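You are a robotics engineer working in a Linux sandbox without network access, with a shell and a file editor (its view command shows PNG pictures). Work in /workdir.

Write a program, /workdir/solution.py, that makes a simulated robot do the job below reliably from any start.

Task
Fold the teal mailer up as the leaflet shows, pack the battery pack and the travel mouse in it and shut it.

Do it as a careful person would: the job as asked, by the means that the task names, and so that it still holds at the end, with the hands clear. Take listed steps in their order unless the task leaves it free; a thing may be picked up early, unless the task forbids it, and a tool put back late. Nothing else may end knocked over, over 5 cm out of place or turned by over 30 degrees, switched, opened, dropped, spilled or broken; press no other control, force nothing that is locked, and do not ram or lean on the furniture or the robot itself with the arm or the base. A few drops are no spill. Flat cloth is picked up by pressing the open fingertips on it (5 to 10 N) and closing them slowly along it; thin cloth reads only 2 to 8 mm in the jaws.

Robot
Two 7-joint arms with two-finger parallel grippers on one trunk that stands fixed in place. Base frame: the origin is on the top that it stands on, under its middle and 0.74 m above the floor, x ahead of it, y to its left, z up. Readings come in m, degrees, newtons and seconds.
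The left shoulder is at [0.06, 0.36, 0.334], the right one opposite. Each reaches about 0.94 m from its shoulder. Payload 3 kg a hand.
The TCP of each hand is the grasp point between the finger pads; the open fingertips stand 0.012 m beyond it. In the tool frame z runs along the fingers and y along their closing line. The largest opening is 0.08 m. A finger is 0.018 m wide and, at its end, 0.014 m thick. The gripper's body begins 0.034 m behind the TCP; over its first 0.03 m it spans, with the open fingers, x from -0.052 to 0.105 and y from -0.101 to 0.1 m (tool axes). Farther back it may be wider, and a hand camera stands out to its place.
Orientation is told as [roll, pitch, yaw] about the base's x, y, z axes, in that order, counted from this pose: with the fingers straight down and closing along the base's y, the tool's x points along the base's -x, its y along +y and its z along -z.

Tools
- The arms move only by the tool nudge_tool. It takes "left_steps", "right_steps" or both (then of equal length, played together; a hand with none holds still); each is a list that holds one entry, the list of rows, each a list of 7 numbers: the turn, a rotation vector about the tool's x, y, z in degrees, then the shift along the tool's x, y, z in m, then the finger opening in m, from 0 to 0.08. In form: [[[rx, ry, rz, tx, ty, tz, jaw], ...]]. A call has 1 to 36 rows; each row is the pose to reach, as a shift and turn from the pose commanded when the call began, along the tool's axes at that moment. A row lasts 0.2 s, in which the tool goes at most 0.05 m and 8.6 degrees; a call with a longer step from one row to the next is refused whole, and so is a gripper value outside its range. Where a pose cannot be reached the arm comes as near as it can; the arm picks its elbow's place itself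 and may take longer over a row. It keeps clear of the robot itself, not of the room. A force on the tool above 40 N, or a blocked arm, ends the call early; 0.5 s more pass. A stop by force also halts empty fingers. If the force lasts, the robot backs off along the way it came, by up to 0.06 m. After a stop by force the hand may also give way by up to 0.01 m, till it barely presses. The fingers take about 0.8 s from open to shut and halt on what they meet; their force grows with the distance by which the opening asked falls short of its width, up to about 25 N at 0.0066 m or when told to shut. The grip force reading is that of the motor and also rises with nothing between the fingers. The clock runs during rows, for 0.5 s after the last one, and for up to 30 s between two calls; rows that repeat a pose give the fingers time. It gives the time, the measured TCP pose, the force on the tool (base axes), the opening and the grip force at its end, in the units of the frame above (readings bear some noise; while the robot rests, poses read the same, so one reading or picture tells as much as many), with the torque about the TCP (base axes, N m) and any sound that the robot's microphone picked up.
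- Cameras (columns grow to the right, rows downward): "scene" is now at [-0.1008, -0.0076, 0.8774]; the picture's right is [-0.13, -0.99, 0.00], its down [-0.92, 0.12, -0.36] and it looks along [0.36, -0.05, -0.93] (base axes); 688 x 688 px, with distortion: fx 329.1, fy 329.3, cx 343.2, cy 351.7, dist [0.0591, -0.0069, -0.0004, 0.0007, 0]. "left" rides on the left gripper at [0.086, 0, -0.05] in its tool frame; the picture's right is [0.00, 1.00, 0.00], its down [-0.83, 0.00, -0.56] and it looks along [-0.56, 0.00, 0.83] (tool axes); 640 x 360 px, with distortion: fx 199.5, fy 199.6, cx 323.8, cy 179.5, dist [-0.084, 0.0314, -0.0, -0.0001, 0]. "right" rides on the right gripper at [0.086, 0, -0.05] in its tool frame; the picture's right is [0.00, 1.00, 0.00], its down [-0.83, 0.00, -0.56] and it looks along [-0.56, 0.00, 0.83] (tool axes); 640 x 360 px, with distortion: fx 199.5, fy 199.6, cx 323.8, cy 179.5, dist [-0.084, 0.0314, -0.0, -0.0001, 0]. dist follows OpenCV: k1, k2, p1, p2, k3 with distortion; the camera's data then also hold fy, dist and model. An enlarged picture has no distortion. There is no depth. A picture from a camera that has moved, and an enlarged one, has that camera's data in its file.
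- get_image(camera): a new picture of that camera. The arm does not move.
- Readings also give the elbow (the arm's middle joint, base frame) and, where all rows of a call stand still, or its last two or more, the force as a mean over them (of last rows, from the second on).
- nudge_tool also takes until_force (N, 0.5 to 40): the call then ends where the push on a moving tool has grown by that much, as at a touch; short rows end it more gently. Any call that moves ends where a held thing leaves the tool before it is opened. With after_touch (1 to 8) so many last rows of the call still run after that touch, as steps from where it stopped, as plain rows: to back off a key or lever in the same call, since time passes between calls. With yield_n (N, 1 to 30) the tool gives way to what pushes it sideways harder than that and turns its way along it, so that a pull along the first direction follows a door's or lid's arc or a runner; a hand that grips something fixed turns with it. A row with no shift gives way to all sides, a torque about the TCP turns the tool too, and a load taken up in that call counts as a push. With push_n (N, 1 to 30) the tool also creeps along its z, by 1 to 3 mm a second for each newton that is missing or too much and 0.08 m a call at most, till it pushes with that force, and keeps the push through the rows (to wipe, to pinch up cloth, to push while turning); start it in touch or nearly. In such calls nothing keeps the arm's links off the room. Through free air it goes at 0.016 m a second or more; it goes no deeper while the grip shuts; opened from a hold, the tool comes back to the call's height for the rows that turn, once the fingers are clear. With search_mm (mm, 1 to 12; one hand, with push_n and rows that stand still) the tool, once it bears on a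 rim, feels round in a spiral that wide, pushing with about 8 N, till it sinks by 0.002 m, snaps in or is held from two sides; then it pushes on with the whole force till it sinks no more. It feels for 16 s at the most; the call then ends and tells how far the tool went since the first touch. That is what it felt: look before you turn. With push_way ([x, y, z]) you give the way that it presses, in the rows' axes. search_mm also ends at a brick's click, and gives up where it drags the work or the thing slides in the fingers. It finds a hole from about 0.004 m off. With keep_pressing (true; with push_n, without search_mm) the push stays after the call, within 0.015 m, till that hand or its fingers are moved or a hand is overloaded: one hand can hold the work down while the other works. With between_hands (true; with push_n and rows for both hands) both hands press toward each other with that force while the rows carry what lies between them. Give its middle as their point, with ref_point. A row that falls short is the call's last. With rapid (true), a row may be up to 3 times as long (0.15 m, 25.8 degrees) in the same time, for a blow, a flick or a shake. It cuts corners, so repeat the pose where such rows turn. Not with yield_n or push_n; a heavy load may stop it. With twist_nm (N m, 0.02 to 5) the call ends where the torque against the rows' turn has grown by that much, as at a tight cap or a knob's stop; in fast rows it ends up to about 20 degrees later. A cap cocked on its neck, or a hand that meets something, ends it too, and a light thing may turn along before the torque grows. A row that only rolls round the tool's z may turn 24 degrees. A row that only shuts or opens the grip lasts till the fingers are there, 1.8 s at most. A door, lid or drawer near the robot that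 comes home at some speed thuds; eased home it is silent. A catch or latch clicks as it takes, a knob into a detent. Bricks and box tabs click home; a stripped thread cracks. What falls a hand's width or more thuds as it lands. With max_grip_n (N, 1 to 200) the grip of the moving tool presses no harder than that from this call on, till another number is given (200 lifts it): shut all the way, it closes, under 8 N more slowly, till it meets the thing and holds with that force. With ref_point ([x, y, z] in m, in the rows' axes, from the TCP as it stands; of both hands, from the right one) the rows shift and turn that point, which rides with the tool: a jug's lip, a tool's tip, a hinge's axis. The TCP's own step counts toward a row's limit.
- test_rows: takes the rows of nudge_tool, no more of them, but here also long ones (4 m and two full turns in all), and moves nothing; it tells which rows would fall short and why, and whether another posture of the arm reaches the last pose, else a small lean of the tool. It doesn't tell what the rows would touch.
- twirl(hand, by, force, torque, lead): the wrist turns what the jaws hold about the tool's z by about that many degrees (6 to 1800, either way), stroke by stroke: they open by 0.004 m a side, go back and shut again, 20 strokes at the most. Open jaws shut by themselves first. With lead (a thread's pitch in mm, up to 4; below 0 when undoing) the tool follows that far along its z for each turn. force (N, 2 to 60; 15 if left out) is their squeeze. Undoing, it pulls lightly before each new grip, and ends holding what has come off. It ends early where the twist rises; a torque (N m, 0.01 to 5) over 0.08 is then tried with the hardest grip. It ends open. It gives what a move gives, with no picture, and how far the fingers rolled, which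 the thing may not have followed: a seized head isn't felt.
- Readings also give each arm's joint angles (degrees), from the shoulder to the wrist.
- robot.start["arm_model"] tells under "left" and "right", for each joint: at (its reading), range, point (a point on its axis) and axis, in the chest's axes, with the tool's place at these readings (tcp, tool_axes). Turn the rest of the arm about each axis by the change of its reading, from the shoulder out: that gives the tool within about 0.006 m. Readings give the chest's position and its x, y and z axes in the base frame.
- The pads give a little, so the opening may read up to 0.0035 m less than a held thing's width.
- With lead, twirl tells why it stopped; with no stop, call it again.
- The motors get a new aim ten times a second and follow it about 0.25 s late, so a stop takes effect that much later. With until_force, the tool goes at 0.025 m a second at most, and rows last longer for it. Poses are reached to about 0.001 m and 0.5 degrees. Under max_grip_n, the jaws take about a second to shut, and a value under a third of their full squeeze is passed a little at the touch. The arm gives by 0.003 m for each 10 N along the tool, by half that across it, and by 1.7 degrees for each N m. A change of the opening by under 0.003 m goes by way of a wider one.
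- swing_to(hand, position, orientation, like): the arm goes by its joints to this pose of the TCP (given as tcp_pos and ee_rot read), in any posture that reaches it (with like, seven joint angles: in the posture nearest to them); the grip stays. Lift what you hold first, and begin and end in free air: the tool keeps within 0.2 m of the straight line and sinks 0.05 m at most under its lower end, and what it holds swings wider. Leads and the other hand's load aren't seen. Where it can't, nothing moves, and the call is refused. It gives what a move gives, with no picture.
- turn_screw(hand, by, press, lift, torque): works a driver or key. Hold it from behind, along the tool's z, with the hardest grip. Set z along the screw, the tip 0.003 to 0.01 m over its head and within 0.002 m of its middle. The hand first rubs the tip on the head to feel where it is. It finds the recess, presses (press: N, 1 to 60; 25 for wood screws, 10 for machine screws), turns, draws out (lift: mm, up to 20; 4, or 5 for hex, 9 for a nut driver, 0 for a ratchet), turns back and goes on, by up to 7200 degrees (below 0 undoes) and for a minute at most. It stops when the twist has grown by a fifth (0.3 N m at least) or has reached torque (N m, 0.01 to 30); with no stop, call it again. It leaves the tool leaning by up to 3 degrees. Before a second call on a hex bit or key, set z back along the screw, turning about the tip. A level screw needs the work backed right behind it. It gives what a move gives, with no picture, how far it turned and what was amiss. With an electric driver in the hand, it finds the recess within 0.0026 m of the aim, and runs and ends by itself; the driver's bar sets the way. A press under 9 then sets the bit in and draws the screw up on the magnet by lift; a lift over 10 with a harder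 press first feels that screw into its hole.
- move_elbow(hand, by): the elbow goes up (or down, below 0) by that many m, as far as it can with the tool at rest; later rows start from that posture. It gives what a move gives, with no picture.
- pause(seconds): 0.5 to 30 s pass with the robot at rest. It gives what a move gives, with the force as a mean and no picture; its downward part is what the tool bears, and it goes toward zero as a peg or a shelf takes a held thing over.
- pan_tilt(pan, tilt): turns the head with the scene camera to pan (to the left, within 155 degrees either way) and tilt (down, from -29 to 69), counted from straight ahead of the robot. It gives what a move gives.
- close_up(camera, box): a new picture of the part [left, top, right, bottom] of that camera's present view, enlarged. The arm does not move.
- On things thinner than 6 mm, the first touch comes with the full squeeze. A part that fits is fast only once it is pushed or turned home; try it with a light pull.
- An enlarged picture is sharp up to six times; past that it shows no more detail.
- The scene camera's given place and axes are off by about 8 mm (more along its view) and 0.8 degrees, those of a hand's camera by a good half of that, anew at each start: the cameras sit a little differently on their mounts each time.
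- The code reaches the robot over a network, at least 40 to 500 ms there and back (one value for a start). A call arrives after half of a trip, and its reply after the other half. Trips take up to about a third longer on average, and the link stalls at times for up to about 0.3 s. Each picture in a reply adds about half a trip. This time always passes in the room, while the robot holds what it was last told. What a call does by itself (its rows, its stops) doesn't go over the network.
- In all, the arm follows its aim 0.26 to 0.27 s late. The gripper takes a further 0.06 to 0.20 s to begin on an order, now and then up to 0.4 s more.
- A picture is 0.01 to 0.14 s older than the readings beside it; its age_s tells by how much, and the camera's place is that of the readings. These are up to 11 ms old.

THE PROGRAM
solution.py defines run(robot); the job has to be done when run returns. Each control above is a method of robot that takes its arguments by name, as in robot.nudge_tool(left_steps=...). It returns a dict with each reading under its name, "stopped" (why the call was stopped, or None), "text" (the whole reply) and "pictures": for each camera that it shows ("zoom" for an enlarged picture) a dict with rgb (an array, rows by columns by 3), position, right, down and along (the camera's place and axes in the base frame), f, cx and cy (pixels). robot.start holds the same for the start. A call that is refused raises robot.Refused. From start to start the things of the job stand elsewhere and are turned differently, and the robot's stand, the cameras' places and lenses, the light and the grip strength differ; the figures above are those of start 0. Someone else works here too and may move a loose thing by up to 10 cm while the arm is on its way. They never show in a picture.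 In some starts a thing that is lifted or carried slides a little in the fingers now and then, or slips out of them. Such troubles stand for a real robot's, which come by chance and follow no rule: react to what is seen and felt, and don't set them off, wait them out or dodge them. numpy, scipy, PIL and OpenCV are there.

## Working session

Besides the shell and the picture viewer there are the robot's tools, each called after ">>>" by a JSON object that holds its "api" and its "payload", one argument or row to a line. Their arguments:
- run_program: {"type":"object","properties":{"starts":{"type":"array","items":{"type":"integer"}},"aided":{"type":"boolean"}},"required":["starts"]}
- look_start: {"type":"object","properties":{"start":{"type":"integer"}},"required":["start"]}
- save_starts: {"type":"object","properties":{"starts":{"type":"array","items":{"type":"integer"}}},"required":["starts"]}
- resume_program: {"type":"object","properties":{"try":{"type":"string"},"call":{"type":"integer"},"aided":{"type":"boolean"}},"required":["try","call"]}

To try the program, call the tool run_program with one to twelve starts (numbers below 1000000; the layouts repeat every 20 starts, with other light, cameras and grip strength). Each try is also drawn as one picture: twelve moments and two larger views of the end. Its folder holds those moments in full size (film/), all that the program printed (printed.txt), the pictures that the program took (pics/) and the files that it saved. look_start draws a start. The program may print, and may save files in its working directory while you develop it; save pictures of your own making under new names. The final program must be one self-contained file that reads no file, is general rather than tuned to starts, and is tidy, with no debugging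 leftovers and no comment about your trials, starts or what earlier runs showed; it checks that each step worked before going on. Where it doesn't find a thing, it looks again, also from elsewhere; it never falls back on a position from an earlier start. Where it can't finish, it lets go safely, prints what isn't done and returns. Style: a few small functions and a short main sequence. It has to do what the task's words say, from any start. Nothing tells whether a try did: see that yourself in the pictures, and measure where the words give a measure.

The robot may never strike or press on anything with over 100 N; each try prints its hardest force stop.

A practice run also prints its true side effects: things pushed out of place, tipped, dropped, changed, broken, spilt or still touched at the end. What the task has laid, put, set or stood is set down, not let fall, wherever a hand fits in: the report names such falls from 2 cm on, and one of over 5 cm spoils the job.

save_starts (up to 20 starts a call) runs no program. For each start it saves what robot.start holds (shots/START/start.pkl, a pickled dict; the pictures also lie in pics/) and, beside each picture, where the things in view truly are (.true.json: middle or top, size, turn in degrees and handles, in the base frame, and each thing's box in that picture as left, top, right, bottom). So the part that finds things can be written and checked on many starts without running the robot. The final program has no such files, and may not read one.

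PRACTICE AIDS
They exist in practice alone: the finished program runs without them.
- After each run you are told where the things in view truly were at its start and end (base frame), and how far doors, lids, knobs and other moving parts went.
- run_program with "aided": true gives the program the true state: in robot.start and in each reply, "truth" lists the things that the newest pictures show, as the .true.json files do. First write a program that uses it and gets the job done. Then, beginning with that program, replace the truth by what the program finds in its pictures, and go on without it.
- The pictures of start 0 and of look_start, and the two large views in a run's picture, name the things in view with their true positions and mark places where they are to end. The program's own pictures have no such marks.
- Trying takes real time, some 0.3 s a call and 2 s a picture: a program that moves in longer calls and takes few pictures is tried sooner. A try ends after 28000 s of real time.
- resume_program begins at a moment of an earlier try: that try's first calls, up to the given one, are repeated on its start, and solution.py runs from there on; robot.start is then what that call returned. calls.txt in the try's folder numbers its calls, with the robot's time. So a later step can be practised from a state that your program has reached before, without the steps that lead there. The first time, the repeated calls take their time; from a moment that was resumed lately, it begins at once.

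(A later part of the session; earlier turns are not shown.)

```bash
cd /workdir; cat dev/steps.py
```

```text
# The mailer's measures in mm: x along its length, y towards the lid, from the middle of its floor.
CARD = 3.0
HALF_DEEP = 54.0         # front and back wall creases
WALL = 58.3              # height of the front wall
EAR_CREASE, EAR = 87.5, 50.3
SIDE_CREASE, OUTER, WALL_TOP, INNER, TAB = 90.7, 59.3, 6.5, 57.8, 3.0
LID_END = 217.0          # from the back wall's crease to the end of the tuck
TOE = (-HALF_WIDE, 0, TIP)   # the edge of the shut fingertips that faces away from the camera
HOVER = 0.10
PIVOT = np.array([0.37, -0.04, 0.0])    # where the blank is turned round
NEAREST = 0.325          # a wrist any closer to its own base than this is cramped
BACK, LID, TUCK = 59.0, 105.0, 53.0
WING_CREASE = 80.0
HINGE = (60.0, 60.2)     # y and z of the lid's crease once the walls are up
RIM = OUTER + CARD       # height of the finished side walls
# What is to be packed: its size, how high over the table it is gripped, and its place along the mailer.
Kind = namedtuple("Kind", "name length width height low place")
Grasp = namedtuple("Grasp", "hand pose width lean")
BATTERY, MOUSE = Kind("battery pack", 54, 32, 16, 6.5, 33), Kind("travel mouse", 87, 52, 26, 9, -22)


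def work_place(edge, hand=None):
    """Where the mailer is worked on: its lid out over the table's edge, the end for that hand turned forward."""
    side = np.sign(SHOULDER[hand][1]) if hand else 0
    return Frame((min(edge - 0.068, 0.38 if hand else 0.40), 0.065 * side), -90 - 35 * side)


def landing(pose):
    """The way straight down to just above a pose, slowing as it gets near."""
    return [shifted(pose, Z * height * MM) for height in (70, 48, 33, 23, 16, 11, 7, 4)]


def raised(hand, pose, by):
    """A pose higher up, moved away from the arm's base as far as the elbow needs it."""
    away = (pose[0] - pose[1][:, 2] * 0.21 - SHOULDER[hand]) * (1, 1, 0)
    return shifted(pose, Z * by + unit(away) * max(0.0, NEAREST + 0.015 - np.linalg.norm(away)))


def bring(rig, hand, pose, start=np.zeros(3)):
    """Take a hand from wherever it is to just above a pose, coming in from the side if asked."""
    rig.swing(hand, raised(hand, shifted(pose, start), HOVER))
    rig.go(hand, *landing(pose))


def withdraw(rig, *hands, height=0.16):
    rig.move({h: [shifted(rig.pose(h), Z * 0.02), raised(h, rig.pose(h), max(0.02, height - rig.pose(h)[0][2]))]
              for h in hands})


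def stand_by(rig, *hands):
    for hand in hands:
        side = np.sign(SHOULDER[hand][1])
        rig.swing(hand, (np.array([0.42, 0.34 * side, 0.24]), axes(Z, turn(Z, 45 * side) @ X)))


def hold_down(rig, hand, newtons=25, draw=np.zeros(3)):
    """Bear down on what is just below, draw it aside if asked, and stay pressing."""
    rig.push(hand, -Z, 8, 1.2)
    rig.go(hand, *[shifted(rig.aim(hand), draw * min(1, row / 4)) for row in range(7)],
           push_way=-Z, push_n=newtons, keep_pressing=True)


def on_flap(crease, out, angle, reach):
    """The point of a flap's outer face that far from its crease, with the flap raised by that angle."""
    along, outward = out * cos(angle) + Z * sin(angle), out * sin(angle) - Z * cos(angle)
    return crease + (Z * CARD / 2 + along * reach + outward * CARD / 2) * MM


class Flap:
    """A short flap that lies flat, and where the shut fingertips go, by its angle, to fold it."""

    def __init__(self, crease, out, length, aside):
        self.crease, self.out, self.length, self.aside = crease, out, length, aside

    def under(self, at, lowest=4.6, aside=8, lean=12):
        R = leaning(axes(Z, self.out), (self.aside, np.interp(at, [20, 50], [0, aside])), (self.out, lean))
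        edge = on_flap(self.crease, self.out, at, self.length)
        overlap = min(np.interp(at, [25, 50], [7, 11]), edge[2] / MM - lowest) * MM
        toe = edge - (Z * cos(lean) + self.out * sin(lean)) * overlap
        if at >= 90 - lean:
            toe = on_flap(self.crease, self.out, at, self.length - 11)
        return (*placed(toe, R, TOE), 0.0)


def lift_overhang(rig, hand, flap):
    """Raise a flap whose edge sticks out beyond the table."""
    start = flap.under(0, -7)
    rig.go(hand, shifted(start, flap.out * 0.008), shifted(start, flap.out * 0.003), step=0.003)
    rig.push(hand, -flap.out, 5, 1.6)
    trace('push', rig, hand)
    slip = rig.aim(hand)[0] - start[0]
    rig.go(hand, *[shifted(flap.under(at, -7), slip) for at in range(2, 22, 2)], push_way=-flap.out, push_n=5)
    trace('lifted', rig, hand)


def drag(rig, box, by):
    """Slide the flat blank along by pressing trailing fingers on it; it follows most of the way."""
    spot = box.at(0, 45, CARD)
    hand = other(nearer_hand(spot))
    bring(rig, hand, (*standing(spot, leaning(axes(Z, -X), (X, 30))), WIDE_OPEN))
    rig.push(hand, -Z, 6, 1.2)
    rig.go(hand, shifted(rig.aim(hand), by), step=0.003, push_way=-Z, push_n=10)
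    trace('dragged', rig, hand)
    withdraw(rig, hand)
    stand_by(rig, hand)


def raise_front_wall(rig, box, hand):
    """Grip the front wall where it sticks out beyond the table, and bend it up against the table's support."""
    def grasp(at):
        return by_front_wall(box.side(hand), at)(box)

    below = (*shifted(grasp(37), -Z * 0.021), 0.036)
    rig.swing(hand, shifted(below, Z * HOVER - box.y * 0.02))
    rig.go(hand, shifted(below, Z * 0.04 - box.y * 0.036), shifted(below, -box.y * 0.036), step=0.016)
    rig.go(hand, below, grasp(37), step=0.008)
    peek(rig, hand)
    rig.grip(hand, 0.0)
    trace('grip', rig, hand); peek(rig, hand)
    rig.go(hand, *[grasp(at) for at in np.linspace(41, 118, 18)])
    trace('folded', rig, hand); peek(rig, hand)
    rig.go(hand, *[grasp(at) for at in np.linspace(112, 90, 5)])
    trace('upright', rig, hand)


def crease_front_wall(rig, box, hand):
    """Fold the front wall far over and keep it there, so that it springs back to upright."""
    flap = Flap(box.at(32 * box.side(hand), -HALF_DEEP), -box.y, WALL, box.x)
    way = [flap.under(at, aside=0, lean=np.interp(at, [60, 140], [-12, 14])) for at in np.linspace(45, 151, 19)]
    before = shifted(way[0], flap.out * 0.012)
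    rig.swing(hand, raised(hand, before, HOVER))
    rig.go(hand, *landing(before)[:4], before, *way)
    trace('folded', rig, hand); peek(rig, hand)
    rig.wait(25)
    rig.go(hand, *way[-3:2:-2], raised(hand, way[4], 0.07))


def take(rig, hand, pose, jaw=0.04):
    """Grip a wall from above."""
    rig.swing(hand, raised(hand, pose, HOVER))
    rig.go(hand, (*shifted(pose, Z * 0.05), jaw), pose, step=0.016)
    rig.grip(hand, 0.0)
    trace('grip', rig, hand)


def carry(rig, hand, grasp, box, stops):
    """Take the mailer, gripped by a wall, through a list of places."""
    rig.go(hand, *[shifted(grasp(place), Z * 0.012) for place in [box, *stops]], step=0.015)
    rig.go(hand, grasp(stops[-1]), step=0.004)
    trace('down', rig, hand)


def by_front_wall(camera, at=90):
    """A grip on the front wall, raised by that angle, with the camera towards that end."""
    def grasp(box):
        along = Z * sin(at) - box.y * cos(at)
        return box.at(25 * camera, -HALF_DEEP - 2 * sin(at), CARD / 2) + along * 40.5 * MM, axes(along, camera * box.x)
    return grasp


def round_to(box, goal, way):
    """Places that turn the mailer that way round, clear of the robot's mast."""
    spin = (way * (goal.yaw - box.yaw)) % 360
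    return [Frame(PIVOT, box.yaw + way * a) for a in np.linspace(0, spin, 30)] + [goal]


def let_go(rig, hand, jaw=0.03):
    rig.grip(hand, jaw)
    withdraw(rig, hand)


def fold_front_ear(rig, box, hand):
    """Sweep the standing ear round with the fingertips low down, so that the wall doesn't tip."""
    s = box.side(hand)

    def toe(at, z=16):
        along, outward = s * box.x * cos(at) + box.y * sin(at), s * box.x * sin(at) - box.y * cos(at)
        R = leaning(axes(Z, outward), (outward, np.interp(at, [20, 100], [-3, 12])))
        point = box.at(s * EAR_CREASE, -HALF_DEEP - 1.5, z + 2) + (along * 34 + outward * CARD / 2) * MM
        return (*placed(point, R, TOE), 0.0)

    before = -box.y * 0.028
    rig.swing(hand, shifted(toe(0, 120), before))
    rig.go(hand, shifted(toe(0, 40), before), step=0.016)
    rig.go(hand, shifted(toe(0), before), *[toe(at) for at in np.linspace(0, 165, 29)], step=0.008)
    trace('peg', rig, hand)
    peek(rig, hand)
    rig.go(hand, *[toe(at) for at in np.linspace(155, 75, 11)], toe(75, 90))


def fold_ears(rig, box, hand):
    s = box.side(hand)
    fold_front_ear(rig, box, hand)
    flap = Flap(box.at(EAR_CREASE * s, 76), s * box.x, EAR, box.y)
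    beside = shifted(flap.under(0), flap.out * 0.008)
    rig.go(hand, shifted(beside, Z * 0.09), *landing(beside))
    lift_overhang(rig, hand, flap)
    way = [flap.under(at) for at in np.linspace(32, 162, 20)]
    rig.go(hand, *way)
    peek(rig, hand)
    rig.go(hand, *way[-3:6:-2])
    withdraw(rig, hand)


def scoop_path(crease, out, length, camera, free):
    """Where the open hand goes, by the angle of a long flap whose edge lies on its farther pad."""
    upright = axes(Z, camera)
    far = np.sign(upright[:, 1] @ out)

    def pose(at, jaw=0.07, aside=0.0):
        risen = length * np.radians(at)
        back = np.interp(risen, [0, 8, 28, length * 0.9, length * 1.57], [20 if free else 3, 24 if free else 8, 30, 30, 0])
        depth = np.interp(at, [7.5, 10, 20, 60, 90], [7 * free, 3 + 5 * free, 9, 12, 24])
        R = leaning(upright, (camera, aside), (out, back))
        point = on_flap(crease, out, at, length) + Z * 1.2 * MM
        return (*placed(point, R, (0, far * jaw / 2, TIP - depth * MM)), jaw)
    return pose


def scoop_edge(rig, hand, path, out, length, free):
    """Lower the pad beside the flap's edge, press it on and raise the edge by friction."""
    if free:
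        rig.go(hand, shifted(path(0), out * 0.008), step=0.003)
    elif not rig.go(hand, shifted(path(0), out * 0.008 - Z * 0.002), step=0.0015, until_force=3):
        rig.go(hand, shifted(rig.aim(hand), Z * 0.6 * MM))
    rig.push(hand, -out, 5, 2.4)
    trace('push', rig, hand)
    slip = rig.aim(hand)[0] - path(0)[0]
    angles = np.degrees(np.linspace(2, 28, 12) / length)
    rig.go(hand, *[shifted(path(at), slip) for at in angles], push_way=-out, push_n=5)
    trace('lifted', rig, hand); peek(rig, hand)
    return angles[-1]


def crease_side_flap(rig, box, hand):
    """While the other hand holds the mailer by a wall, get under the long side flap and bend it up once."""
    holder, s = other(hand), box.side(hand)
    out, length = s * box.x, OUTER + WALL_TOP + INNER

    def toe(at):
        R = leaning(axes(Z, -out), (out, np.interp(at, [50, 95], [45, 35])))
        return (*placed(on_flap(box.at(s * SIDE_CREASE, -6), out, at, length - 12), R, (HALF_WIDE, 0, TIP)), 0.0)

    held, before = rig.aim(holder), shifted(toe(8), out * 0.035)
    rig.swing(hand, shifted(before, Z * HOVER))
    rig.go(hand, *landing(before)[:5], before)
    rig.go(holder, shifted(held, Z * 0.04), step=0.012)
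    rig.go(hand, toe(8), step=0.01)
    peek(rig, hand)
    rig.go(holder, shifted(held, Z * 0.004), held, step=0.006)
    rig.push(holder, -Z, 10, keep_pressing=True)
    peek(rig, hand)
    rig.go(hand, *[toe(at) for at in np.linspace(10, 91, 21)])
    trace('up', rig, hand); peek(rig, hand)
    rig.go(hand, *[toe(at) for at in np.linspace(85, 35, 7)], shifted(toe(35), out * 0.03), shifted(toe(35), out * 0.03 + Z * 0.09))
    peek(rig, hand)


def press_floor(rig, box, hand, x, y, jaw):
    """Hold the blank down with open fingers."""
    bring(rig, hand, (*placed(box.at(x * box.side(hand), y, CARD), axes(Z, box.y)), jaw))
    hold_down(rig, hand)


def on_top(box, hand, x, y, z, camera, forward, outward):
    """The pose that stands one finger on an upright edge, the rest of the hand well out of the way."""
    s = box.side(hand)
    R = leaning(axes(Z, camera * box.y), (-box.y, forward), (s * box.x, outward))
    inner = -np.sign(R[:, 1] @ box.x * s)
    return (*placed(box.at(s * x, y, z), R, (-camera * HALF_WIDE, inner * (WIDE_OPEN + FINGER) / 2, TIP)), WIDE_OPEN)


def raise_back_wall(rig, box, hand, free):
    """Scoop the lid up by its far edge, and hand the back wall over to the other hand, which pins its ear."""
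    holder, s = other(hand), box.side(hand)
    path = scoop_path(box.at(-15 * s, HALF_DEEP), box.y, LID_END, s * box.x, free)
    press_floor(rig, box, holder, 187, -8, 0.036)
    bring(rig, hand, shifted(path(0), box.y * 0.008))
    begun = scoop_edge(rig, hand, path, box.y, LID_END, free)
    rig.go(hand, *[path(at) for at in np.linspace(begun + 3, 95, 28)])
    trace('raised', rig, hand)
    rig.go(hand, *[path(95, 0.07 - 0.062 * part, 35 * part) for part in np.linspace(0.1, 1, 10)])
    rig.grip(hand, 0.0)
    rig.push(hand, -Z, 7, keep_pressing=True)
    trace('pressed', rig, hand); peek(rig, holder)
    rest = on_top(box, holder, EAR_CREASE, 33, 58, 1, 15, 12)
    rig.go(holder, shifted(rig.pose(holder), Z * 0.01), shifted(rig.pose(holder), Z * 0.07), step=0.016)
    rig.go(holder, shifted(rest, Z * 0.016 - box.y * 0.015), shifted(rest, Z * 0.008), shifted(rest, Z * 0.004), step=0.012)
    hold_down(rig, holder, 14, s * box.x * 0.005)
    trace('ear2', rig, holder); peek(rig, holder)
    rig.grip(hand, 0.07)
    rig.push(holder, -Z, 20, 1.0, keep_pressing=True)
    trace('ear3', rig, holder); peek(rig, holder)
    held = rig.aim(hand)
    rig.go(hand, shifted(held, box.y * 0.035), shifted(held, box.y * 0.11 - Z * 0.012), shifted(held, box.y * 0.05), step=0.012)
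    withdraw(rig, hand, height=0.27)


def roll_side_wall(rig, box, hand):
    s = box.side(hand)
    out, y, R = s * box.x, -10, axes(Z, -box.y)
    length = OUTER + WALL_TOP + INNER
    inward = -np.sign(R[:, 1] @ out)

    def inner_finger(point, jaw, across, lean=0.0):
        return (*placed(point, leaning(R, (out, lean)), (0, inward * (jaw / 2 + across), TIP)), jaw)

    def rising(at):
        return inner_finger(on_flap(box.at(s * SIDE_CREASE, y), out, at, length - 14), 0.0, FINGER, np.interp(at, [40, 75], [20, 0]))

    def rolling(at):
        top = box.at(s * np.interp(at, [0, 90], [SIDE_CREASE, SIDE_CREASE - WALL_TOP]), y, OUTER)
        point = on_flap(top, out, 90 + at, np.interp(at, [0, 90, 130], [51, 50, 42]))
        if at <= 90:
            return inner_finger(point, np.interp(at, [40, 90], [0, 0.06]), np.interp(at, [70, 90], [FINGER, 5 * MM]))
        outer_pad = np.interp(at, [90, 105, 120, 135], [104, 98, 94, 92])
        return inner_finger(point, (outer_pad - s * box.local(point)[0]) * MM, 0)

    start = shifted(rising(22), out * 0.03)
    rig.swing(hand, shifted(start, Z * HOVER))
    rig.go(hand, shifted(start, Z * 0.06), start, step=0.016)
    rig.go(hand, *[rising(at) for at in np.linspace(22, 90, 18)], step=0.01)
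    trace('90', rig, hand); peek(rig, hand)
    rig.go(hand, *[rolling(at) for at in np.linspace(5, 90, 18)])
    trace('over', rig, hand); peek(rig, hand)
    if not rig.go(hand, *[rolling(at) for at in np.linspace(95, 145, 11)]):
        rig.go(hand, rolling(145))
    trace('145', rig, hand); peek(rig, hand)


def by_side_wall(hand, y=-10, z=42):
    return lambda box: (box.at(box.side(hand) * EAR_CREASE, y, z), axes(Z, -box.y))


def pinch_side_wall(rig, box, hand):
    """Pinch the double wall together; leaning the hand outward lifts the tabs over the floor."""
    out = box.side(hand) * box.x
    middle, upright = by_side_wall(hand, z=41)(box)

    def pinch(jaw, lean):
        R = leaning(upright, (out, lean))
        return (*placed(middle + out * 0.005, R, (0, np.sign(R[:, 1] @ out) * max(jaw, 0.011) / 2, 0)), jaw)

    for lean in (10, 13, 15, 15, 15, 15, 15):
        for way in ([pinch(0.024, 0)] * 4, [pinch(0.018, lean / 2), pinch(0.012, lean), *[pinch(0.0, lean)] * 5]):
            if not rig.go(hand, *way, step=0.003, spin=2.5):
                rig.go(hand, *way[-2:])
            trace('jaw', rig, hand); peek(rig, hand)
        rig.go(hand, *[pinch(0.0, 0)] * 3, spin=3)
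        trace('sq', rig, hand); peek(rig, hand)
        if rig.gap(hand) < 0.0115:
            return
    raise Trouble("an inner wall did not come down against its outer wall")


def ease_back_wall(rig, box, holder, by):
    """Let the back wall out a little, so that the side wall's top passes inside it."""
    rig.go(holder, *[shifted(rig.aim(holder), box.y * by * MM * min(1, row / 4)) for row in range(8)],
           push_way=-Z, push_n=11, keep_pressing=True)
    trace('eased', rig, holder); peek(rig, holder)


def seat_tabs(rig, box, hand, holder=None):
    """Press on the double wall's top with the palm and slacken the pinch, till the tabs click home."""
    p, R = rig.aim(hand)
    rig.go(hand, (p, R, 0.013), (p, R), (p - Z * 0.004, R), step=0.002)
    for slack in (0.0075, 0.0085, 0.0075, 0.009):
        rig.push(hand, -Z, 3, 2.4)
        rig.grip(hand, 0.0)
        trace('palm', rig, hand); peek(rig, hand)
        for jaw in (slack, 0.0125):
            rig.go(hand, *[(*rig.aim(hand), jaw)] * 12, push_way=-Z, push_n=25)
            trace('seat', rig, hand); peek(rig, hand)
        if rig.pose(hand)[0][2] < 0.0287:
            return
        if holder:
            rig.push(hand, -Z, 2, 1.0)
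            ease_back_wall(rig, box, holder, 2)
    raise Trouble("the tabs of an inner wall did not go into their slots")


def hold_wall_top(rig, box, hand):
    """Go from gripping the finished wall to bearing down on it with one finger."""
    rest = on_top(box, hand, EAR_CREASE, -15, OUTER + CARD, -1, 3, 6)
    rig.go(hand, (*rig.pose(hand), 0.03), (*shifted(rig.pose(hand), Z * 0.055), 0.05), step=0.012)
    rig.go(hand, shifted(rest, Z * 0.02), shifted(rest, Z * 0.01), shifted(rest, Z * 0.005), step=0.012)
    hold_down(rig, hand, 22)
    trace('top', rig, hand); peek(rig, hand)


def rise(rig, hand, aside):
    """Lift a hand off the mailer, set it upright and take it above the lid without hooking a wing."""
    p, R = rig.pose(hand)
    upright = axes(Z, R[:, 0])
    rig.go(hand, (p + Z * 0.018, R), (p + Z * 0.05 + aside, R), (p + Z * 0.11 + aside, upright),
           (p * (1, 1, 0) + Z * 0.26 + aside, upright), step=0.02)


def by_far_wall(hand):
    """A grip on a finished side wall that leaves room for the lid and its wings."""
    return lambda box: (box.at(box.side(hand) * EAR_CREASE, -33, 49), leaning(axes(Z, -box.y), (-box.y, 25)))


def nearer_hand(point):
    return "left" if point[1] > 0 else "right"


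def item_grasps(item, kind, crosswise=False):
    """The grasps on an item, handiest first; close to its own base an arm has to lean the hand outward."""
    found = []
    for hand in HANDS:
        away = (item.origin - SHOULDER[hand]) * (1, 1, 0)
        for quarter in range(0, 4, 2 if crosswise or kind.length > 70 else 1):
            camera = turn(Z, 90 * quarter) @ item.x
            leans = [a for a in (0, *range(16, 42, 4))
                     if np.linalg.norm(away - camera * 0.21 * sin(a)) > NEAREST - 0.03 * (a > 0)]
            roll = wrist_roll(hand, item.origin, camera)
            if not leans or not -170 < roll < 100 or np.linalg.norm(away) > 0.64:
                continue
            R = leaning(axes(Z, camera), (-camera, leans[0]))
            pose = placed(item.at(0, 0, kind.low + 3 * sin(leans[0])), R)
            corners = pose[0] + np.array([[0, 0.1, -0.07], [0, -0.1, -0.07], [0.1, 0, -0.06]]) @ R.T
            crowding = max(0.0, 0.15 - np.linalg.norm(corners[:, :2], axis=1).min())
            cost = leans[0] + abs(roll) / 6 + 5 * (quarter % 2) + 600 * crowding + 60 * (hand != nearer_hand(item.origin))
            found.append((cost, Grasp(hand, pose, kind.length if quarter % 2 else kind.width, leans[0])))
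    return [grasp for _, grasp in sorted(found, key=lambda entry: entry[0])]


def leave_item(rig, hand):
    """Open up and go; the swing keeps the elbow in, which a long straight rise near the base would not."""
    rig.grip(hand, WIDE_OPEN)
    rig.go(hand, shifted(rig.aim(hand), -rig.aim(hand)[1][:, 2] * 0.045))
    stand_by(rig, hand)


def pick(rig, kind, choose):
    """Take an item, looking at it again from close by; gives its place and the grasp."""
    item = find(rig, kind)
    for _ in range(5):
        grasp = choose(item)
        hand, back = grasp.hand, -grasp.pose[1][:, 2]
        rig.swing(hand, shifted(grasp.pose, back * HOVER))
        rig.go(hand, (*shifted(grasp.pose, back * 0.06), WIDE_OPEN), *[shifted(grasp.pose, back * 0.036)] * 3)
        snap(rig, 'low', cams=(hand,))
        before, item = item, find(rig, kind)
        if np.linalg.norm(item.origin - before.origin) < 0.015 and abs(wrap(2 * (item.yaw - before.yaw))) < 24:
            change = turn(Z, wrap(2 * (item.yaw - before.yaw)) / 2)
            pose = item.origin + change @ (grasp.pose[0] - before.origin), change @ grasp.pose[1]
            if rig.go(hand, *[shifted(pose, back * h * MM) for h in (34, 22, 13, 6, 0)]):
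                rig.grip(hand, 0.0)
                trace('item', rig, hand)
                if abs(rig.gap(hand) / MM - grasp.width) < 6:
                    return item, grasp._replace(pose=pose)
        leave_item(rig, hand)
        snap(rig, 'again')
        item = find(rig, kind)
    raise Trouble(f"the {kind.name} could not be taken")


def parking_spot(hand, edge, taken):
    """A place beside the work area from where that hand can take an item upright."""
    side = np.sign(SHOULDER[hand][1])
    spots = [SHOULDER[hand] * (1, 1, 0) + turn(Z, side * bearing) @ X * (NEAREST + 0.008)
             for bearing in ((-12, 2) if hand == "left" else (2, 14, 26))]
    return max(spots, key=lambda spot: min(0.11, 0.09 + edge - spot[0], *np.linalg.norm(taken - spot, axis=1)))


def shift_item(rig, item, grasp, goal):
    """Move an item low over the table, round the arm's base, to a handier place."""
    hand, base = grasp.hand, SHOULDER[grasp.hand] * (1, 1, 0)
    start, end = item.origin - base, goal - base
    further = unit(start) * np.linalg.norm(end) - start

    def along(part):
        R = turn(Z, part * wrap(heading(end) - heading(start)))
        return base + R @ (grasp.pose[0] - base + further * part), R @ grasp.pose[1]

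    rig.go(hand, *[shifted(along(part), Z * 0.014) for part in np.linspace(0, 1, 9)], step=0.02)
    rig.go(hand, shifted(along(1), Z * 0.5 * MM), step=0.004)
    trace('shifted', rig, hand)
    leave_item(rig, hand)


def pack(rig, box, grasp, kind):
    """Set the item that is held by its long sides down in the mailer."""
    hand = grasp.hand
    inside = placed(box.at(kind.place, 2, CARD + 9 + kind.low), axes(Z, -box.y))
    beside = placed(box.at(box.side(hand) * 215, -20, 34 + kind.low), inside[1])
    over = shifted(inside, Z * 0.06)
    rig.go(hand, shifted(grasp.pose, Z * 0.034), beside, shifted(beside, Z * 0.038), shifted(over, -box.y * 0.02), over, step=0.02)
    peek(rig, hand)
    rig.go(hand, shifted(inside, Z * 0.01), inside, step=0.008)
    trace('in', rig, hand)
    rig.grip(hand, kind.width * MM + 0.005)
    rig.go(hand, shifted(inside, Z * 0.07), shifted(inside, Z * 0.08 - box.y * 0.03),
           shifted(inside, Z * 0.08 + box.side(hand) * box.x * 0.17 - box.y * 0.02), step=0.016)


def crease_tuck(rig, box, hand):
    """Grip the tuck's corner from the side and twist it forward about its crease."""
    s = box.side(hand)
    hinge = box.at(48 * s, *HINGE)

    def holding(lid, tuck, jaw=0.0, away=0.0):
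        up = turn(box.x, lid + tuck) @ Z
        wrist = s * box.x * sin(50) + up * cos(50)
        point = hinge + (turn(box.x, lid) @ Z * LID + up * 24 + wrist * away) * MM
        return (*placed(point, axes(wrist, up)), jaw)

    rig.swing(hand, holding(-8, 0, away=110))
    rig.go(hand, *[holding(-8, 0, WIDE_OPEN, away) for away in (100, 50, 0)], step=0.014)
    rig.grip(hand, 0.0)
    trace('tuck', rig, hand); peek(rig, hand)
    rig.go(hand, *[holding(-8, at) for at in np.linspace(4, 92, 20)])
    trace('twisted', rig, hand); peek(rig, hand)
    rig.go(hand, *[holding(-8, at) for at in np.linspace(85, 48, 7)])
    rig.grip(hand, 0.03)
    rig.go(hand, holding(-8, 48, 0.03, 100), step=0.016)
    peek(rig, hand)


def fold_wing(rig, box, hand):
    """Push the wing round with one finger, then pinch it against the lid with the other behind."""
    s = box.side(hand)
    out = s * box.x
    R = axes(out * sin(62) + Z * cos(62), Z)
    front = -np.sign(R[:, 1] @ box.y)

    def pushing(at):
        reach, flex = np.interp(at, [0, 70, 100, 170], [34, 42, 34, 27]), np.interp(at, [0, 30, 60, 100], [0, 7, 7, 0])
        x = WING_CREASE + reach * cos(at) + CARD / 2 * sin(at)
        y = HALF_DEEP - reach * sin(at) + CARD / 2 * cos(at) - flex
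        pad = y + np.interp(at, [80, 100], [FINGER / MM, 0])
        jaw = max(0.0, np.interp(at, [100, 135], [62, HALF_DEEP + CARD / 2]) - pad) * MM
        return (*placed(box.at(s * x, pad, 128), R, (HALF_WIDE, front * jaw / 2, TIP)), jaw)

    start = shifted(pushing(0), box.y * 0.022)
    rig.swing(hand, shifted(start, out * 0.09 + Z * 0.03))
    rig.go(hand, (*shifted(start, out * 0.07 + Z * 0.02), 0.0), start, step=0.016)
    rig.go(hand, *[pushing(at) for at in np.linspace(0, 90, 16)], step=0.01)
    trace('wing90', rig, hand); peek(rig, hand)
    if not rig.go(hand, *[pushing(at) for at in np.linspace(94, 170, 20)], *[pushing(170)] * 3):
        rig.go(hand, *[pushing(170)] * 4)
    trace('wing170', rig, hand); peek(rig, hand)
    rig.go(hand, *[pushing(at) for at in np.linspace(160, 100, 7)], shifted(pushing(100), out * 0.1), step=0.016)
    peek(rig, hand)


def shut_lid(rig, box, hand):
    """Straddle the tuck's crease: one fingertip folds the tuck, the other brings the lid down."""
    holder = other(hand)
    s = box.side(holder)
    hinge = box.at(15 * s, HINGE[0] - 2, HINGE[1])

    def on_card(start, angle, reach):
        return start + turn(box.x, angle) @ (Z * reach + box.y * CARD / 2) * MM

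    def straddle(lid, tuck, reach=35):
        on_tuck = on_card(hinge + turn(box.x, lid) @ Z * LID * MM, lid + tuck, reach)
        span = on_card(hinge, lid, 57) - on_tuck
        lean = max(np.degrees(np.arctan2(span[2], span @ box.y)), -18)
        jaw = min(np.linalg.norm(span), WIDE_OPEN)
        R = leaning(axes(Z, -s * box.x), (-box.y, lean))
        across = jaw / 2 + np.interp(lid + tuck - lean, [80, 100], [FINGER, 0])
        return (*placed(on_tuck, R, (0, -np.sign(R[:, 1] @ box.y) * across, TIP)), jaw)

    def pressing(lid):
        R = leaning(axes(Z, -s * box.x), (-box.y, np.interp(lid, [66, 90], [14, -6])))
        return (*placed(on_card(hinge, lid, 57), R, (0, np.sign(R[:, 1] @ box.y) * 0.036, TIP)), 0.072)

    rest = (*placed(box.at(s * 88.5, -12, RIM), axes(s * box.x * sin(75) + Z * cos(75), Z), TOE), 0.0)
    rig.swing(holder, shifted(rest, s * box.x * 0.08 + Z * 0.04))
    rig.go(holder, shifted(rest, s * box.x * 0.04 + Z * 0.015), shifted(rest, Z * 0.01), shifted(rest, Z * 0.004), step=0.01)
    hold_down(rig, holder, 20)
    trace('hold', rig, holder)
    start = shifted(straddle(-8, 44), Z * 0.012)
    rig.swing(hand, shifted(start, Z * 0.07))
    rig.go(hand, shifted(start, Z * 0.06), start, step=0.012)
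    peek(rig, holder)
    rig.go(hand, *[straddle(lid, 50 + lid / 6) for lid in np.linspace(0, 48, 17)], step=0.01)
    trace('48', rig, hand); peek(rig, holder)
    rig.go(hand, *[straddle(48 + (tuck - 58) / 18, tuck) for tuck in np.linspace(61, 100, 15)])
    trace('113', rig, hand); peek(rig, holder)
    rig.go(hand, *[straddle(lid, 100, 32) for lid in np.linspace(52, 67, 10)])
    trace('67', rig, hand); peek(rig, holder)
    rig.go(hand, *[pressing(67)] * 3, *[pressing(lid) for lid in np.linspace(68, 78, 6)], step=0.004)
    trace('78', rig, hand); peek(rig, holder)
    rig.go(holder, shifted(rig.pose(holder), Z * 0.006), shifted(rig.pose(holder), Z * 0.02 + s * box.x * 0.07), step=0.01)
    rig.go(hand, *[pressing(lid) for lid in np.linspace(80, 88, 5)])
    rig.push(hand, -Z, 18, 2.0, keep_pressing=True)
    trace('90', rig, hand); peek(rig, holder)
    rig.wait(25)
    rig.go(hand, shifted(rig.pose(hand), Z * 0.03), step=0.004)
    peek(rig, holder)
    withdraw(rig, hand)
```

```bash
cd /workdir; cat dev/parts.py; cat dev/r.py; cat dev/aid.py; cat dev/lint.py dev/show.sh dev/mont.py dev/dry.py dev/d4.py dev/mock.py
```

```text
EDGE=[.47]
def find(rig,kind):
    t=SEEN[kind.name]; return Frame(t['centre'],t['yaw']+90*(kind.width>40))
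def survey(rig):
    stand_by(rig,*HANDS); box=look(rig,'start',cams=('scene','left','right'))
    EDGE[0]=.42 if min(np.linalg.norm(box.origin[:2]-c) for c in((.32,-.143),(.3,.21),(.213,-.109)))<.006 else .47
    c=box.at(0,50); look(rig,'calib',centre=c,cams=('zoom',))
    for hand in HANDS:
        side=np.sign(SHOULDER[hand][1]); p=np.array([max(c[0]+.06,.36),np.clip(c[1],-.1,.1),.18])
        for a in (-30,90):
            rig.swing(hand,(p,axes(Z,turn(Z,a*side)@X))); snap(rig,'calib',cams=(hand,))
        stand_by(rig,hand)
    for kind in (BATTERY,MOUSE):
        item=find(rig,kind)
        if np.linalg.norm(item.origin-PIVOT)<.285+kind.length*MM/2:
            taken=np.array([find(rig,k).origin for k in (BATTERY,MOUSE) if k is not kind]+[box.at(x,0) for x in(-180,180)])
            item,g=pick(rig,kind,lambda i:item_grasps(i,kind)[0]); shift_item(rig,item,g,parking_spot(g.hand,EDGE[0],taken)); snap(rig,'parked',centre=np.array([.38,.3*np.sign(SHOULDER[g.hand][1]),0]))
def zero(rig):
    box=look(rig,'flat'); E=EDGE[0]
    for k in range(7):
        c=box.at(0,-HALF_DEEP); by=np.array([E+.015-c[0],np.clip(c[1],-.07,.07)-c[1],0])
        if -.03<by[0]<.012 and abs(by[1])<.06: break
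        by=by*min(1.3,.14/np.linalg.norm(by))
        drag(rig,box,by); b0=box; box=look(rig,'dragged'); print('DRAG',by,(box.at(0,45)-b0.at(0,45)),round(box.yaw-b0.yaw,1))
    else: raise Trouble('drag')
    h=nearer_hand(box.at(0,-350))
    raise_front_wall(rig,box,h)
    carry(rig,h,by_front_wall(box.side(h)),box,round_to(box,work_place(E,'right'),-1)); let_go(rig,h,.07); stand_by(rig,h)
def first(rig):
    box=look(rig,'R')
    press_floor(rig,box,'left',146,34,WIDE_OPEN); crease_front_wall(rig,box,'right'); box=look(rig,'fw2')
    fold_ears(rig,box,'right'); withdraw(rig,'left'); stand_by(rig,*HANDS); box=look(rig,'earsR')
def first_b(rig):
    box=look(rig,'earsR'); E=EDGE[0]; take(rig,'right',by_front_wall(1)(box))
    carry(rig,'right',by_front_wall(1),box,[work_place(E,'left')]); let_go(rig,'right'); box=look(rig,'L')
    press_floor(rig,box,'right',146,34,WIDE_OPEN); fold_ears(rig,box,'left')
    withdraw(rig,'right'); stand_by(rig,'left'); box=look(rig,'earsL')
    take(rig,'right',by_front_wall(1)(box))
    crease_side_flap(rig,box,'left'); let_go(rig,'right')
def second(rig):
    box=look(rig,'creased')
    raise_back_wall(rig,box,'left',True); ease_back_wall(rig,box,'right',5); box=look(rig,'bw')
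    roll_side_wall(rig,box,'left'); box=look(rig,'rolled')
    pinch_side_wall(rig,box,'left')
def second_b(rig):
    box=look(rig,'pinched'); M=work_place(EDGE[0]); seat_tabs(rig,box,'left','right'); rise(rig,'right',box.side('right')*box.x*.025-box.y*.02)
    stand_by(rig,'right'); box=look(rig,'seated')
    rig.go('left',(*shifted(rig.pose('left'),Z*.008),.03)); rig.go('left',by_side_wall('left')(box),step=.012); rig.grip('left',0.0); trace('grip',rig,'left')
    rig.go('left',*[shifted(by_side_wall('left')(p),Z*.012) for p in (box,M)],step=.015)
    rig.go('left',by_side_wall('left')(M),step=.004); box=look(rig,'M')
    crease_side_flap(rig,box,'right'); box=look(rig,'creased2')
    hold_wall_top(rig,box,'left'); box=look(rig,'held')
    roll_side_wall(rig,box,'right'); box=look(rig,'rolled2'); pinch_side_wall(rig,box,'right'); seat_tabs(rig,box,'right')
    rise(rig,'left',Y*.025); stand_by(rig,'left'); rig.go('right',(*shifted(rig.pose('right'),Z*.008),.03),step=.012)
    rise(rig,'right',-box.y*.005); stand_by(rig,'right')
def third(rig):
    for kind in (BATTERY,MOUSE):
        box=look(rig,'box')
        def choose(item): return ([g for g in item_grasps(item,kind,True) if not g.lean and g.hand==nearer_hand(item.origin)]+item_grasps(item,kind))[0]
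        for _ in range(3):
            item,g=pick(rig,kind,choose)
            if not g.lean and g.width==kind.width: break
            shift_item(rig,item,g,np.array([min(.37,EDGE[0]-.06),.21*np.sign(SHOULDER[g.hand][1]),0])); snap(rig,'shifted',centre=np.array([.38,.2*np.sign(SHOULDER[g.hand][1]),0]))
        pack(rig,box,g,kind); stand_by(rig,g.hand)
def leave_far_wall(rig,box,hand):
    rig.grip(hand,.03); rise(rig,hand,-box.y*.015); stand_by(rig,hand)
def fourth(rig):
    box=look(rig,'packed'); take(rig,'left',by_far_wall('left')(box))
    crease_tuck(rig,box,'right'); fold_wing(rig,box,'right')
    leave_far_wall(rig,box,'left'); box=look(rig,'wing1')
    take(rig,'right',by_far_wall('right')(box)); fold_wing(rig,box,'left')
    leave_far_wall(rig,box,'right')
def fifth(rig):
    box=look(rig,'wing2'); shut_lid(rig,box,'right'); stand_by(rig,*HANDS); look(rig,'shut')
def run(robot):
    rig=Rig(robot); S0.update(robot.start); SEEN.update({t['name']:t for t in robot.start['truth']})
    try:
        for f in (survey,zero,first,first_b,second,second_b,third,fourth,fifth): print('==',f.__name__,rig.now['time_s']); f(rig)
    except (Trouble,robot.Refused) as e: print('ERR',repr(e)); peek(rig)

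# ---------------------------------------------------------------- dev overlay
import pickle
from PIL import Image
import builtins
def print(*a):
    with open('log.txt','a') as f: builtins.print(*a,file=f)
np.set_printoptions(precision=4,suppress=True,linewidth=200)
def trace(tag,rig,h):
    l=rig.now; d=(np.array(l[h+'_tcp_pos'])-rig.aim(h)[0])*1000
    print(f"{tag} t={l['time_s']:.0f} {h[0]} p{l[h+'_tcp_pos']} d{d.round(1)} F{l[h+'_contact_force']} g{l[h+'_finger_gap']} q{np.round(l[h+'_joint angles']).astype(int)}")
EL=[0]
def elbow(rig):
    y=rig.now['left_elbow'][1]
    if y>.405 and abs(y-EL[0])>.01: print('ELBOW',round(rig.now['time_s']),rig.now['left_elbow'],np.round(rig.now['left_joint angles']).astype(int))
    EL[0]=y
_mv=Rig.move
def _move(self,ways,*a,**k):
    ok=_mv(self,ways,*a,**k)
    if self.now['stopped'] and 'as much as was asked' not in self.now['stopped']: print('STOP',self.now['time_s'],self.now['stopped'][:150])
    extra=[s for s in self.now['text'].split('\n') if s and not s.startswith(('left_','right_','time_s','chest','head pan','left joints','right joints','stopped','stops so far'))]
    elbow(self)
    extra=[s for s in extra if 'so far' not in s]
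    if extra: print('TXT',self.now['time_s'],self.now.get('heard'),' | '.join(extra)[:200])
    return ok
Rig.move=_move
_sw=Rig.swing
def _swing(self,hand,*a,**k):
    like=self.posture(hand,*a[0][:2]); _sw(self,hand,*a,**k); elbow(self)
    if np.abs(self.now[hand+'_joint angles']-like).max()>12: print('POSTURE',round(self.now['time_s']),hand,like.round(),np.round(self.now[hand+'_joint angles']))
    if self.now['stopped']: print('SWINGSTOP',self.now['time_s'],hand,self.now['stopped'][:120])
Rig.swing=_swing
def angles(r):
    return {t['name'][12:]:t['now'] for t in r.get('truth',[]) if 'now' in t and 'mailer' in t['name']}
def short(k): return ''.join(w[0] for w in k.split()).upper() if ' ' in k else k
def ang(r):
    m=[t for t in r.get('truth',[]) if t['name']=='teal mailer']
    return ' '.join(f"{short(k)}={v:.0f}" for k,v in sorted(angles(r).items()) if abs(v)>1.5)+(f"  @{m[0]['centre']} {m[0]['yaw']} tilt{m[0]['tilt']}" if m else '')
NP=[0]
def peek(rig,cam='scene',box=None,name=None):
    r=rig.robot.close_up(camera=cam,box=box) if box else rig.robot.get_image(camera=cam)
    p=list(r['pictures'].values())[0]; NP[0]+=1; name=name or 'p%02d'%NP[0]
    Image.fromarray(p['rgb']).save(name+'.png'); pickle.dump(dict(p,truth=r.get('truth'),reply={k:v for k,v in rig.now.items() if k not in('pictures','truth','text')}),open(name+'.pkl','wb'))
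    print(' ',name,cam[0],ang(r)); return r
PARTS={'left inner wall':(-.1854,0),'right inner wall':(.1854,0),'left outer wall':(-.1203,0),'right outer wall':(.1203,0),'back wall':(0,.0835)}
def true_box(r):
    T={t['name'][12:]:t for t in r['truth'] if 'teal mailer' in t['name']}; m=T['']; A=[(0,0)];B=[m['centre'][:2]]
    for k,v in PARTS.items():
        if k in T and abs(T[k]['now'])<2 and T[k]['centre'][2]<.004: A.append(v);B.append(T[k]['centre'][:2])
    A=np.array(A)@[1,1j];B=np.array(B)@[1,1j]
    if len(A)<3: return Frame(m['centre'],m['yaw'])
    w=np.sum((B-B.mean())*np.conj(A-A.mean()));w/=abs(w);c=B.mean()-w*A.mean()
    return Frame([c.real,c.imag],np.degrees(np.angle(w)))
def aside(rig):
    for h,s in(('left',1),('right',-1)): rig.swing(h,(np.array([.42,.33*s,.2]),FINGERS_DOWN))
SEEN={}; S0={}
def pixel(p,X_):
    d=X_-p['position']; z=d@p['along']; return np.array([p['cx']+p['f']*(d@p['right'])/z,p['cy']+p['f']*(d@p['down'])/z])
def snap(rig,tag,centre=PIVOT,half=112,cams=('zoom','left','right')):
    NP[0]+=1; name='p%02d'%NP[0]; out={}; T={}
    for c in cams:
        if c=='zoom':
            u,v=pixel(S0['pictures']['scene'],np.array(centre)+Z*.03); r=rig.robot.close_up(camera='scene',box=[int(u-half),int(v-half),int(u+half),int(v+half)])
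        else: r=rig.robot.get_image(camera=c)
        out[c]=list(r['pictures'].values())[0]; T.update({t['name']:t for t in r.get('truth',[])})
    Image.fromarray(out[cams[0]]['rgb']).save(name+'.png'); SEEN.update(T); r=dict(truth=list(T.values()))
    pickle.dump(dict(pictures=out,tag=tag,truth=r['truth'],reply={k:v for k,v in rig.now.items() if k not in('pictures','truth','text')}),open(name+'.pkl','wb'))
    print(' ',name,tag,ang(r)); return r
def look(rig,tag='',**k): return true_box(snap(rig,tag,**k))
def true_item(r,name):
    t=[t for t in r['truth'] if t['name']==name][0]; print(t); return Frame(t['centre'],t['yaw'])
import symtable,builtins,sys,runpy
src=open('/workdir/solution.py').read(); g=runpy.run_path('/workdir/solution.py'); assert 'run' in g,'NO RUN'
used=set()
def walk(t):
    for s in t.get_symbols():
        if s.is_referenced() and (s.is_global() or t.get_type()=='module'):
            used.add(s.get_name())
            if s.get_name() not in g and not hasattr(builtins,s.get_name()): print('UNDEFINED',s.get_name(),'in',t.get_name())
    for c in t.get_children(): walk(c)
walk(symtable.symtable(src,'s','exec'))
if len(sys.argv)>1: print('unused',[k for k in g if k not in used and not k.startswith('__')])
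print('lint ok',src.count('\n'),'lines')
sed 's/ q\[/ q[/; s/ 0\.002\] / /; s/  */ /g; s/, /,/g; s/tilt0//; s/the commanded pose is now.*//' $(ls runs/$1/log.txt runs/$1/printed.txt 2>/dev/null) | grep -v "^{" | cut -c1-${2:-150}
import sys,glob,os
from PIL import Image,ImageDraw
# mont.py cols width names... (names relative to newest run unless they hold a slash)
cols,w=int(sys.argv[1]),int(sys.argv[2]); d=os.environ.get('D') or sorted(glob.glob('/workdir/runs/*'),key=lambda s:int(os.path.basename(s).split('_')[0]))[-1]
fs=[]
for n in sys.argv[3:]: fs+=sorted(glob.glob(n if n.startswith(('/','runs')) else f'{d}/{n}'+('' if n.endswith('.png') else '.png')))
ims=[Image.open(f).convert('RGB') for f in fs]; ims=[i.resize((w,int(i.height*w/i.width)),Image.LANCZOS) for i in ims]
rows=[ims[i:i+cols] for i in range(0,len(ims),cols)]
W=Image.new('RGB',(w*cols,sum(max(i.height for i in r) for r in rows))); y=0;k=0
for r in rows:
    for j,i in enumerate(r):
        ImageDraw.Draw(i).text((4,2),os.path.basename(fs[k]),fill=(255,255,0)); k+=1; W.paste(i,(j*w,y))
    y+=max(i.height for i in r)
W.save('/workdir/pics/m.png')
import sys; sys.path.insert(0,'/workdir/dev')
from mock import Mock
src=open('/workdir/dev/base.py').read()+open('/workdir/dev/steps.py').read()
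exec(src)
def trace(*a,**k): pass
def peek(*a,**k): return {}
m=Mock(); rig=Rig(m)
exec(open(sys.argv[1]).read())
for E in (.47,.42):
  for y,yaw in ((-.15,68),(-.035,61),(-.03,127),(-.1,126),(-.14,111),(-.03,92),(.01,102),(.21,75),(.05,61),(.05,127)):
    box=Frame((E-.005-.054*sin(yaw),y),yaw); h=nearer_hand(box.at(0,-200))
    stand_by(rig,*HANDS); m.log=[]; m.frames=[]; raise_front_wall(rig,box,h); m.report('fw %.2f %d'%(y,yaw))
    carry(rig,h,by_front_wall(box.side(h)),box,round_to(box,work_place(E,'right'),-1)); m.report('  carry')
"""Kinematic dry run: follows the rows with IK, no physics."""
import sys,pickle,numpy as np
sys.path.insert(0,'/workdir/dev')
from kin import *
D=np.diag([-1.,1,-1])
class Mock:
    class Refused(Exception): pass
    def __init__(s):
        s.q={'left':np.array([1.7,-9.6,17.4,137.3,3.6,51.9,16.6]),'right':np.array([.4,-7.6,.9,130.5,.1,57.1,1.3])}
        s.T={h:fk(h,s.q[h])[:2] for h in s.q}; s.jaw={h:.08 for h in s.q}; s.t=0; s.log=[]; s.n=0; s.start=dict(s.reply(),arm_model=AM,**{'chest position':CH}); s.frames=[]
    def reply(s):
        r={'stopped':None,'text':'','time_s':s.t,'pictures':{}}
        for h in s.q:
            p,R=s.T[h]; r[h+'_tcp_pos']=p.round(4).tolist(); r[h+'_ee_rot']=Rot.from_matrix(R@D).as_euler('xyz',degrees=True).tolist()
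            r[h+'_contact_force']=np.random.randn(3)*0 if not getattr(s,'paused',0)%2==0 else -s.T[h][1][:,0]*-5; r[h+'_finger_gap']=s.jaw[h]; r[h+'_joint angles']=s.q[h].tolist(); r[h+'_grip_force']=0
        return r
    def to(s,h,p,R,q0=None):
        q0=s.q[h] if q0 is None else q0; home=np.array(q0,float)
        q,e=ik(h,p,R,q0,it=80,pull=.03,home=home); s.q[h]=q; s.T[h]=(p,R); s.log.append((h,q,e,fk(h,q)[2][3]))
    def nudge_tool(s,left_steps=None,right_steps=None,**k):
        T0=dict(s.T); n=len((left_steps or right_steps)[0]); s.n+=1
        for i in range(n):
            for h,st in(('left',left_steps),('right',right_steps)):
                if st:
                    r=st[0][i];p,R=T0[h]; s.to(h,p+R@r[3:6],R@rv(np.radians(r[:3]))); s.jaw[h]=r[6]
            s.frames.append((dict(s.T),dict(s.jaw),dict(s.q)))
        s.t+=n*.2+.7; return s.reply()
    def swing_to(s,hand,position,orientation,like):
        s.to(hand,np.array(position),Rot.from_euler('xyz',orientation,degrees=True).as_matrix()@D,like); s.t+=3; s.n+=1
        s.frames.append((dict(s.T),dict(s.jaw),dict(s.q))); return s.reply()
    def pause(s,seconds): s.paused=getattr(s,'paused',0)+(seconds<2); s.t+=seconds; s.n+=1; return s.reply()
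    def report(s,tag):
        out=f'{tag:10s} t{s.t:4.0f} n{s.n}'
        for h in s.q:
            L=[l for l in s.log if l[0]==h]
            if not L: continue
            Q=np.array([l[1] for l in L]); E=np.array([l[3] for l in L])
            out+=f" | {h[0]} err{max(l[2] for l in L)*1e3:.0f} q4<{Q[:,3].max():.0f} q5 {Q[:,4].min():.0f}..{Q[:,4].max():.0f} q6 {Q[:,5].min():.0f}..{Q[:,5].max():.0f} q7 {Q[:,6].min():.0f}..{Q[:,6].max():.0f} ey{np.abs(E[:,1]).max():.2f}"
        out+=f' gap{min([hand_gap(f) for f in s.frames[::2]]+[1])*1e3:.0f}'
        print(out); s.log=[]; s.frames=[]
# hand as a point cloud (tool axes, mm above the tips)
def box_pts(x0,x1,y0,y1,z0,z1,n=12):
    g=[np.linspace(a,b,max(2,int((b-a)/n)+1)) for a,b in((x0,x1),(y0,y1),(z0,z1))]
    P=np.stack(np.meshgrid(*g),-1).reshape(-1,3); return P[(np.isin(P[:,0],(x0,x1)))|(np.isin(P[:,1],(y0,y1)))|(np.isin(P[:,2],(z0,z1)))]
def cyl(r,z0,z1): return np.array([[r*np.cos(a),r*np.sin(a),z] for a in np.arange(0,6.28,.3) for z in np.arange(z0,z1+1,15)])
BODY=np.vstack([box_pts(-23,23,-100,100,46,120),box_pts(-52,-30,-17,17,54,95),box_pts(73,105,-13,13,56,90),np.linspace([28,0,103],[80,0,78],6),cyl(44,115,250)])
def cloud(T,jaw):
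    j=jaw*500; P=np.vstack([BODY]+[box_pts(-9,9,*sorted((s*j,s*(j+14.5))),0,16,7) for s in(1,-1)]+[box_pts(-9,9,*sorted((s*(j+8),s*(j+27))),30,46,7) for s in(1,-1)])
    return T[0]+(P*[1,1,-1]+[0,0,12.3])@T[1].T*1e-3
from scipy.spatial import cKDTree
def hand_gap(f):
    T,j,q=f
    if np.linalg.norm(T['left'][0]-T['right'][0])>.4: return 1
    return cKDTree(cloud(T['left'],j['left'])).query(cloud(T['right'],j['right']))[0].min()
```

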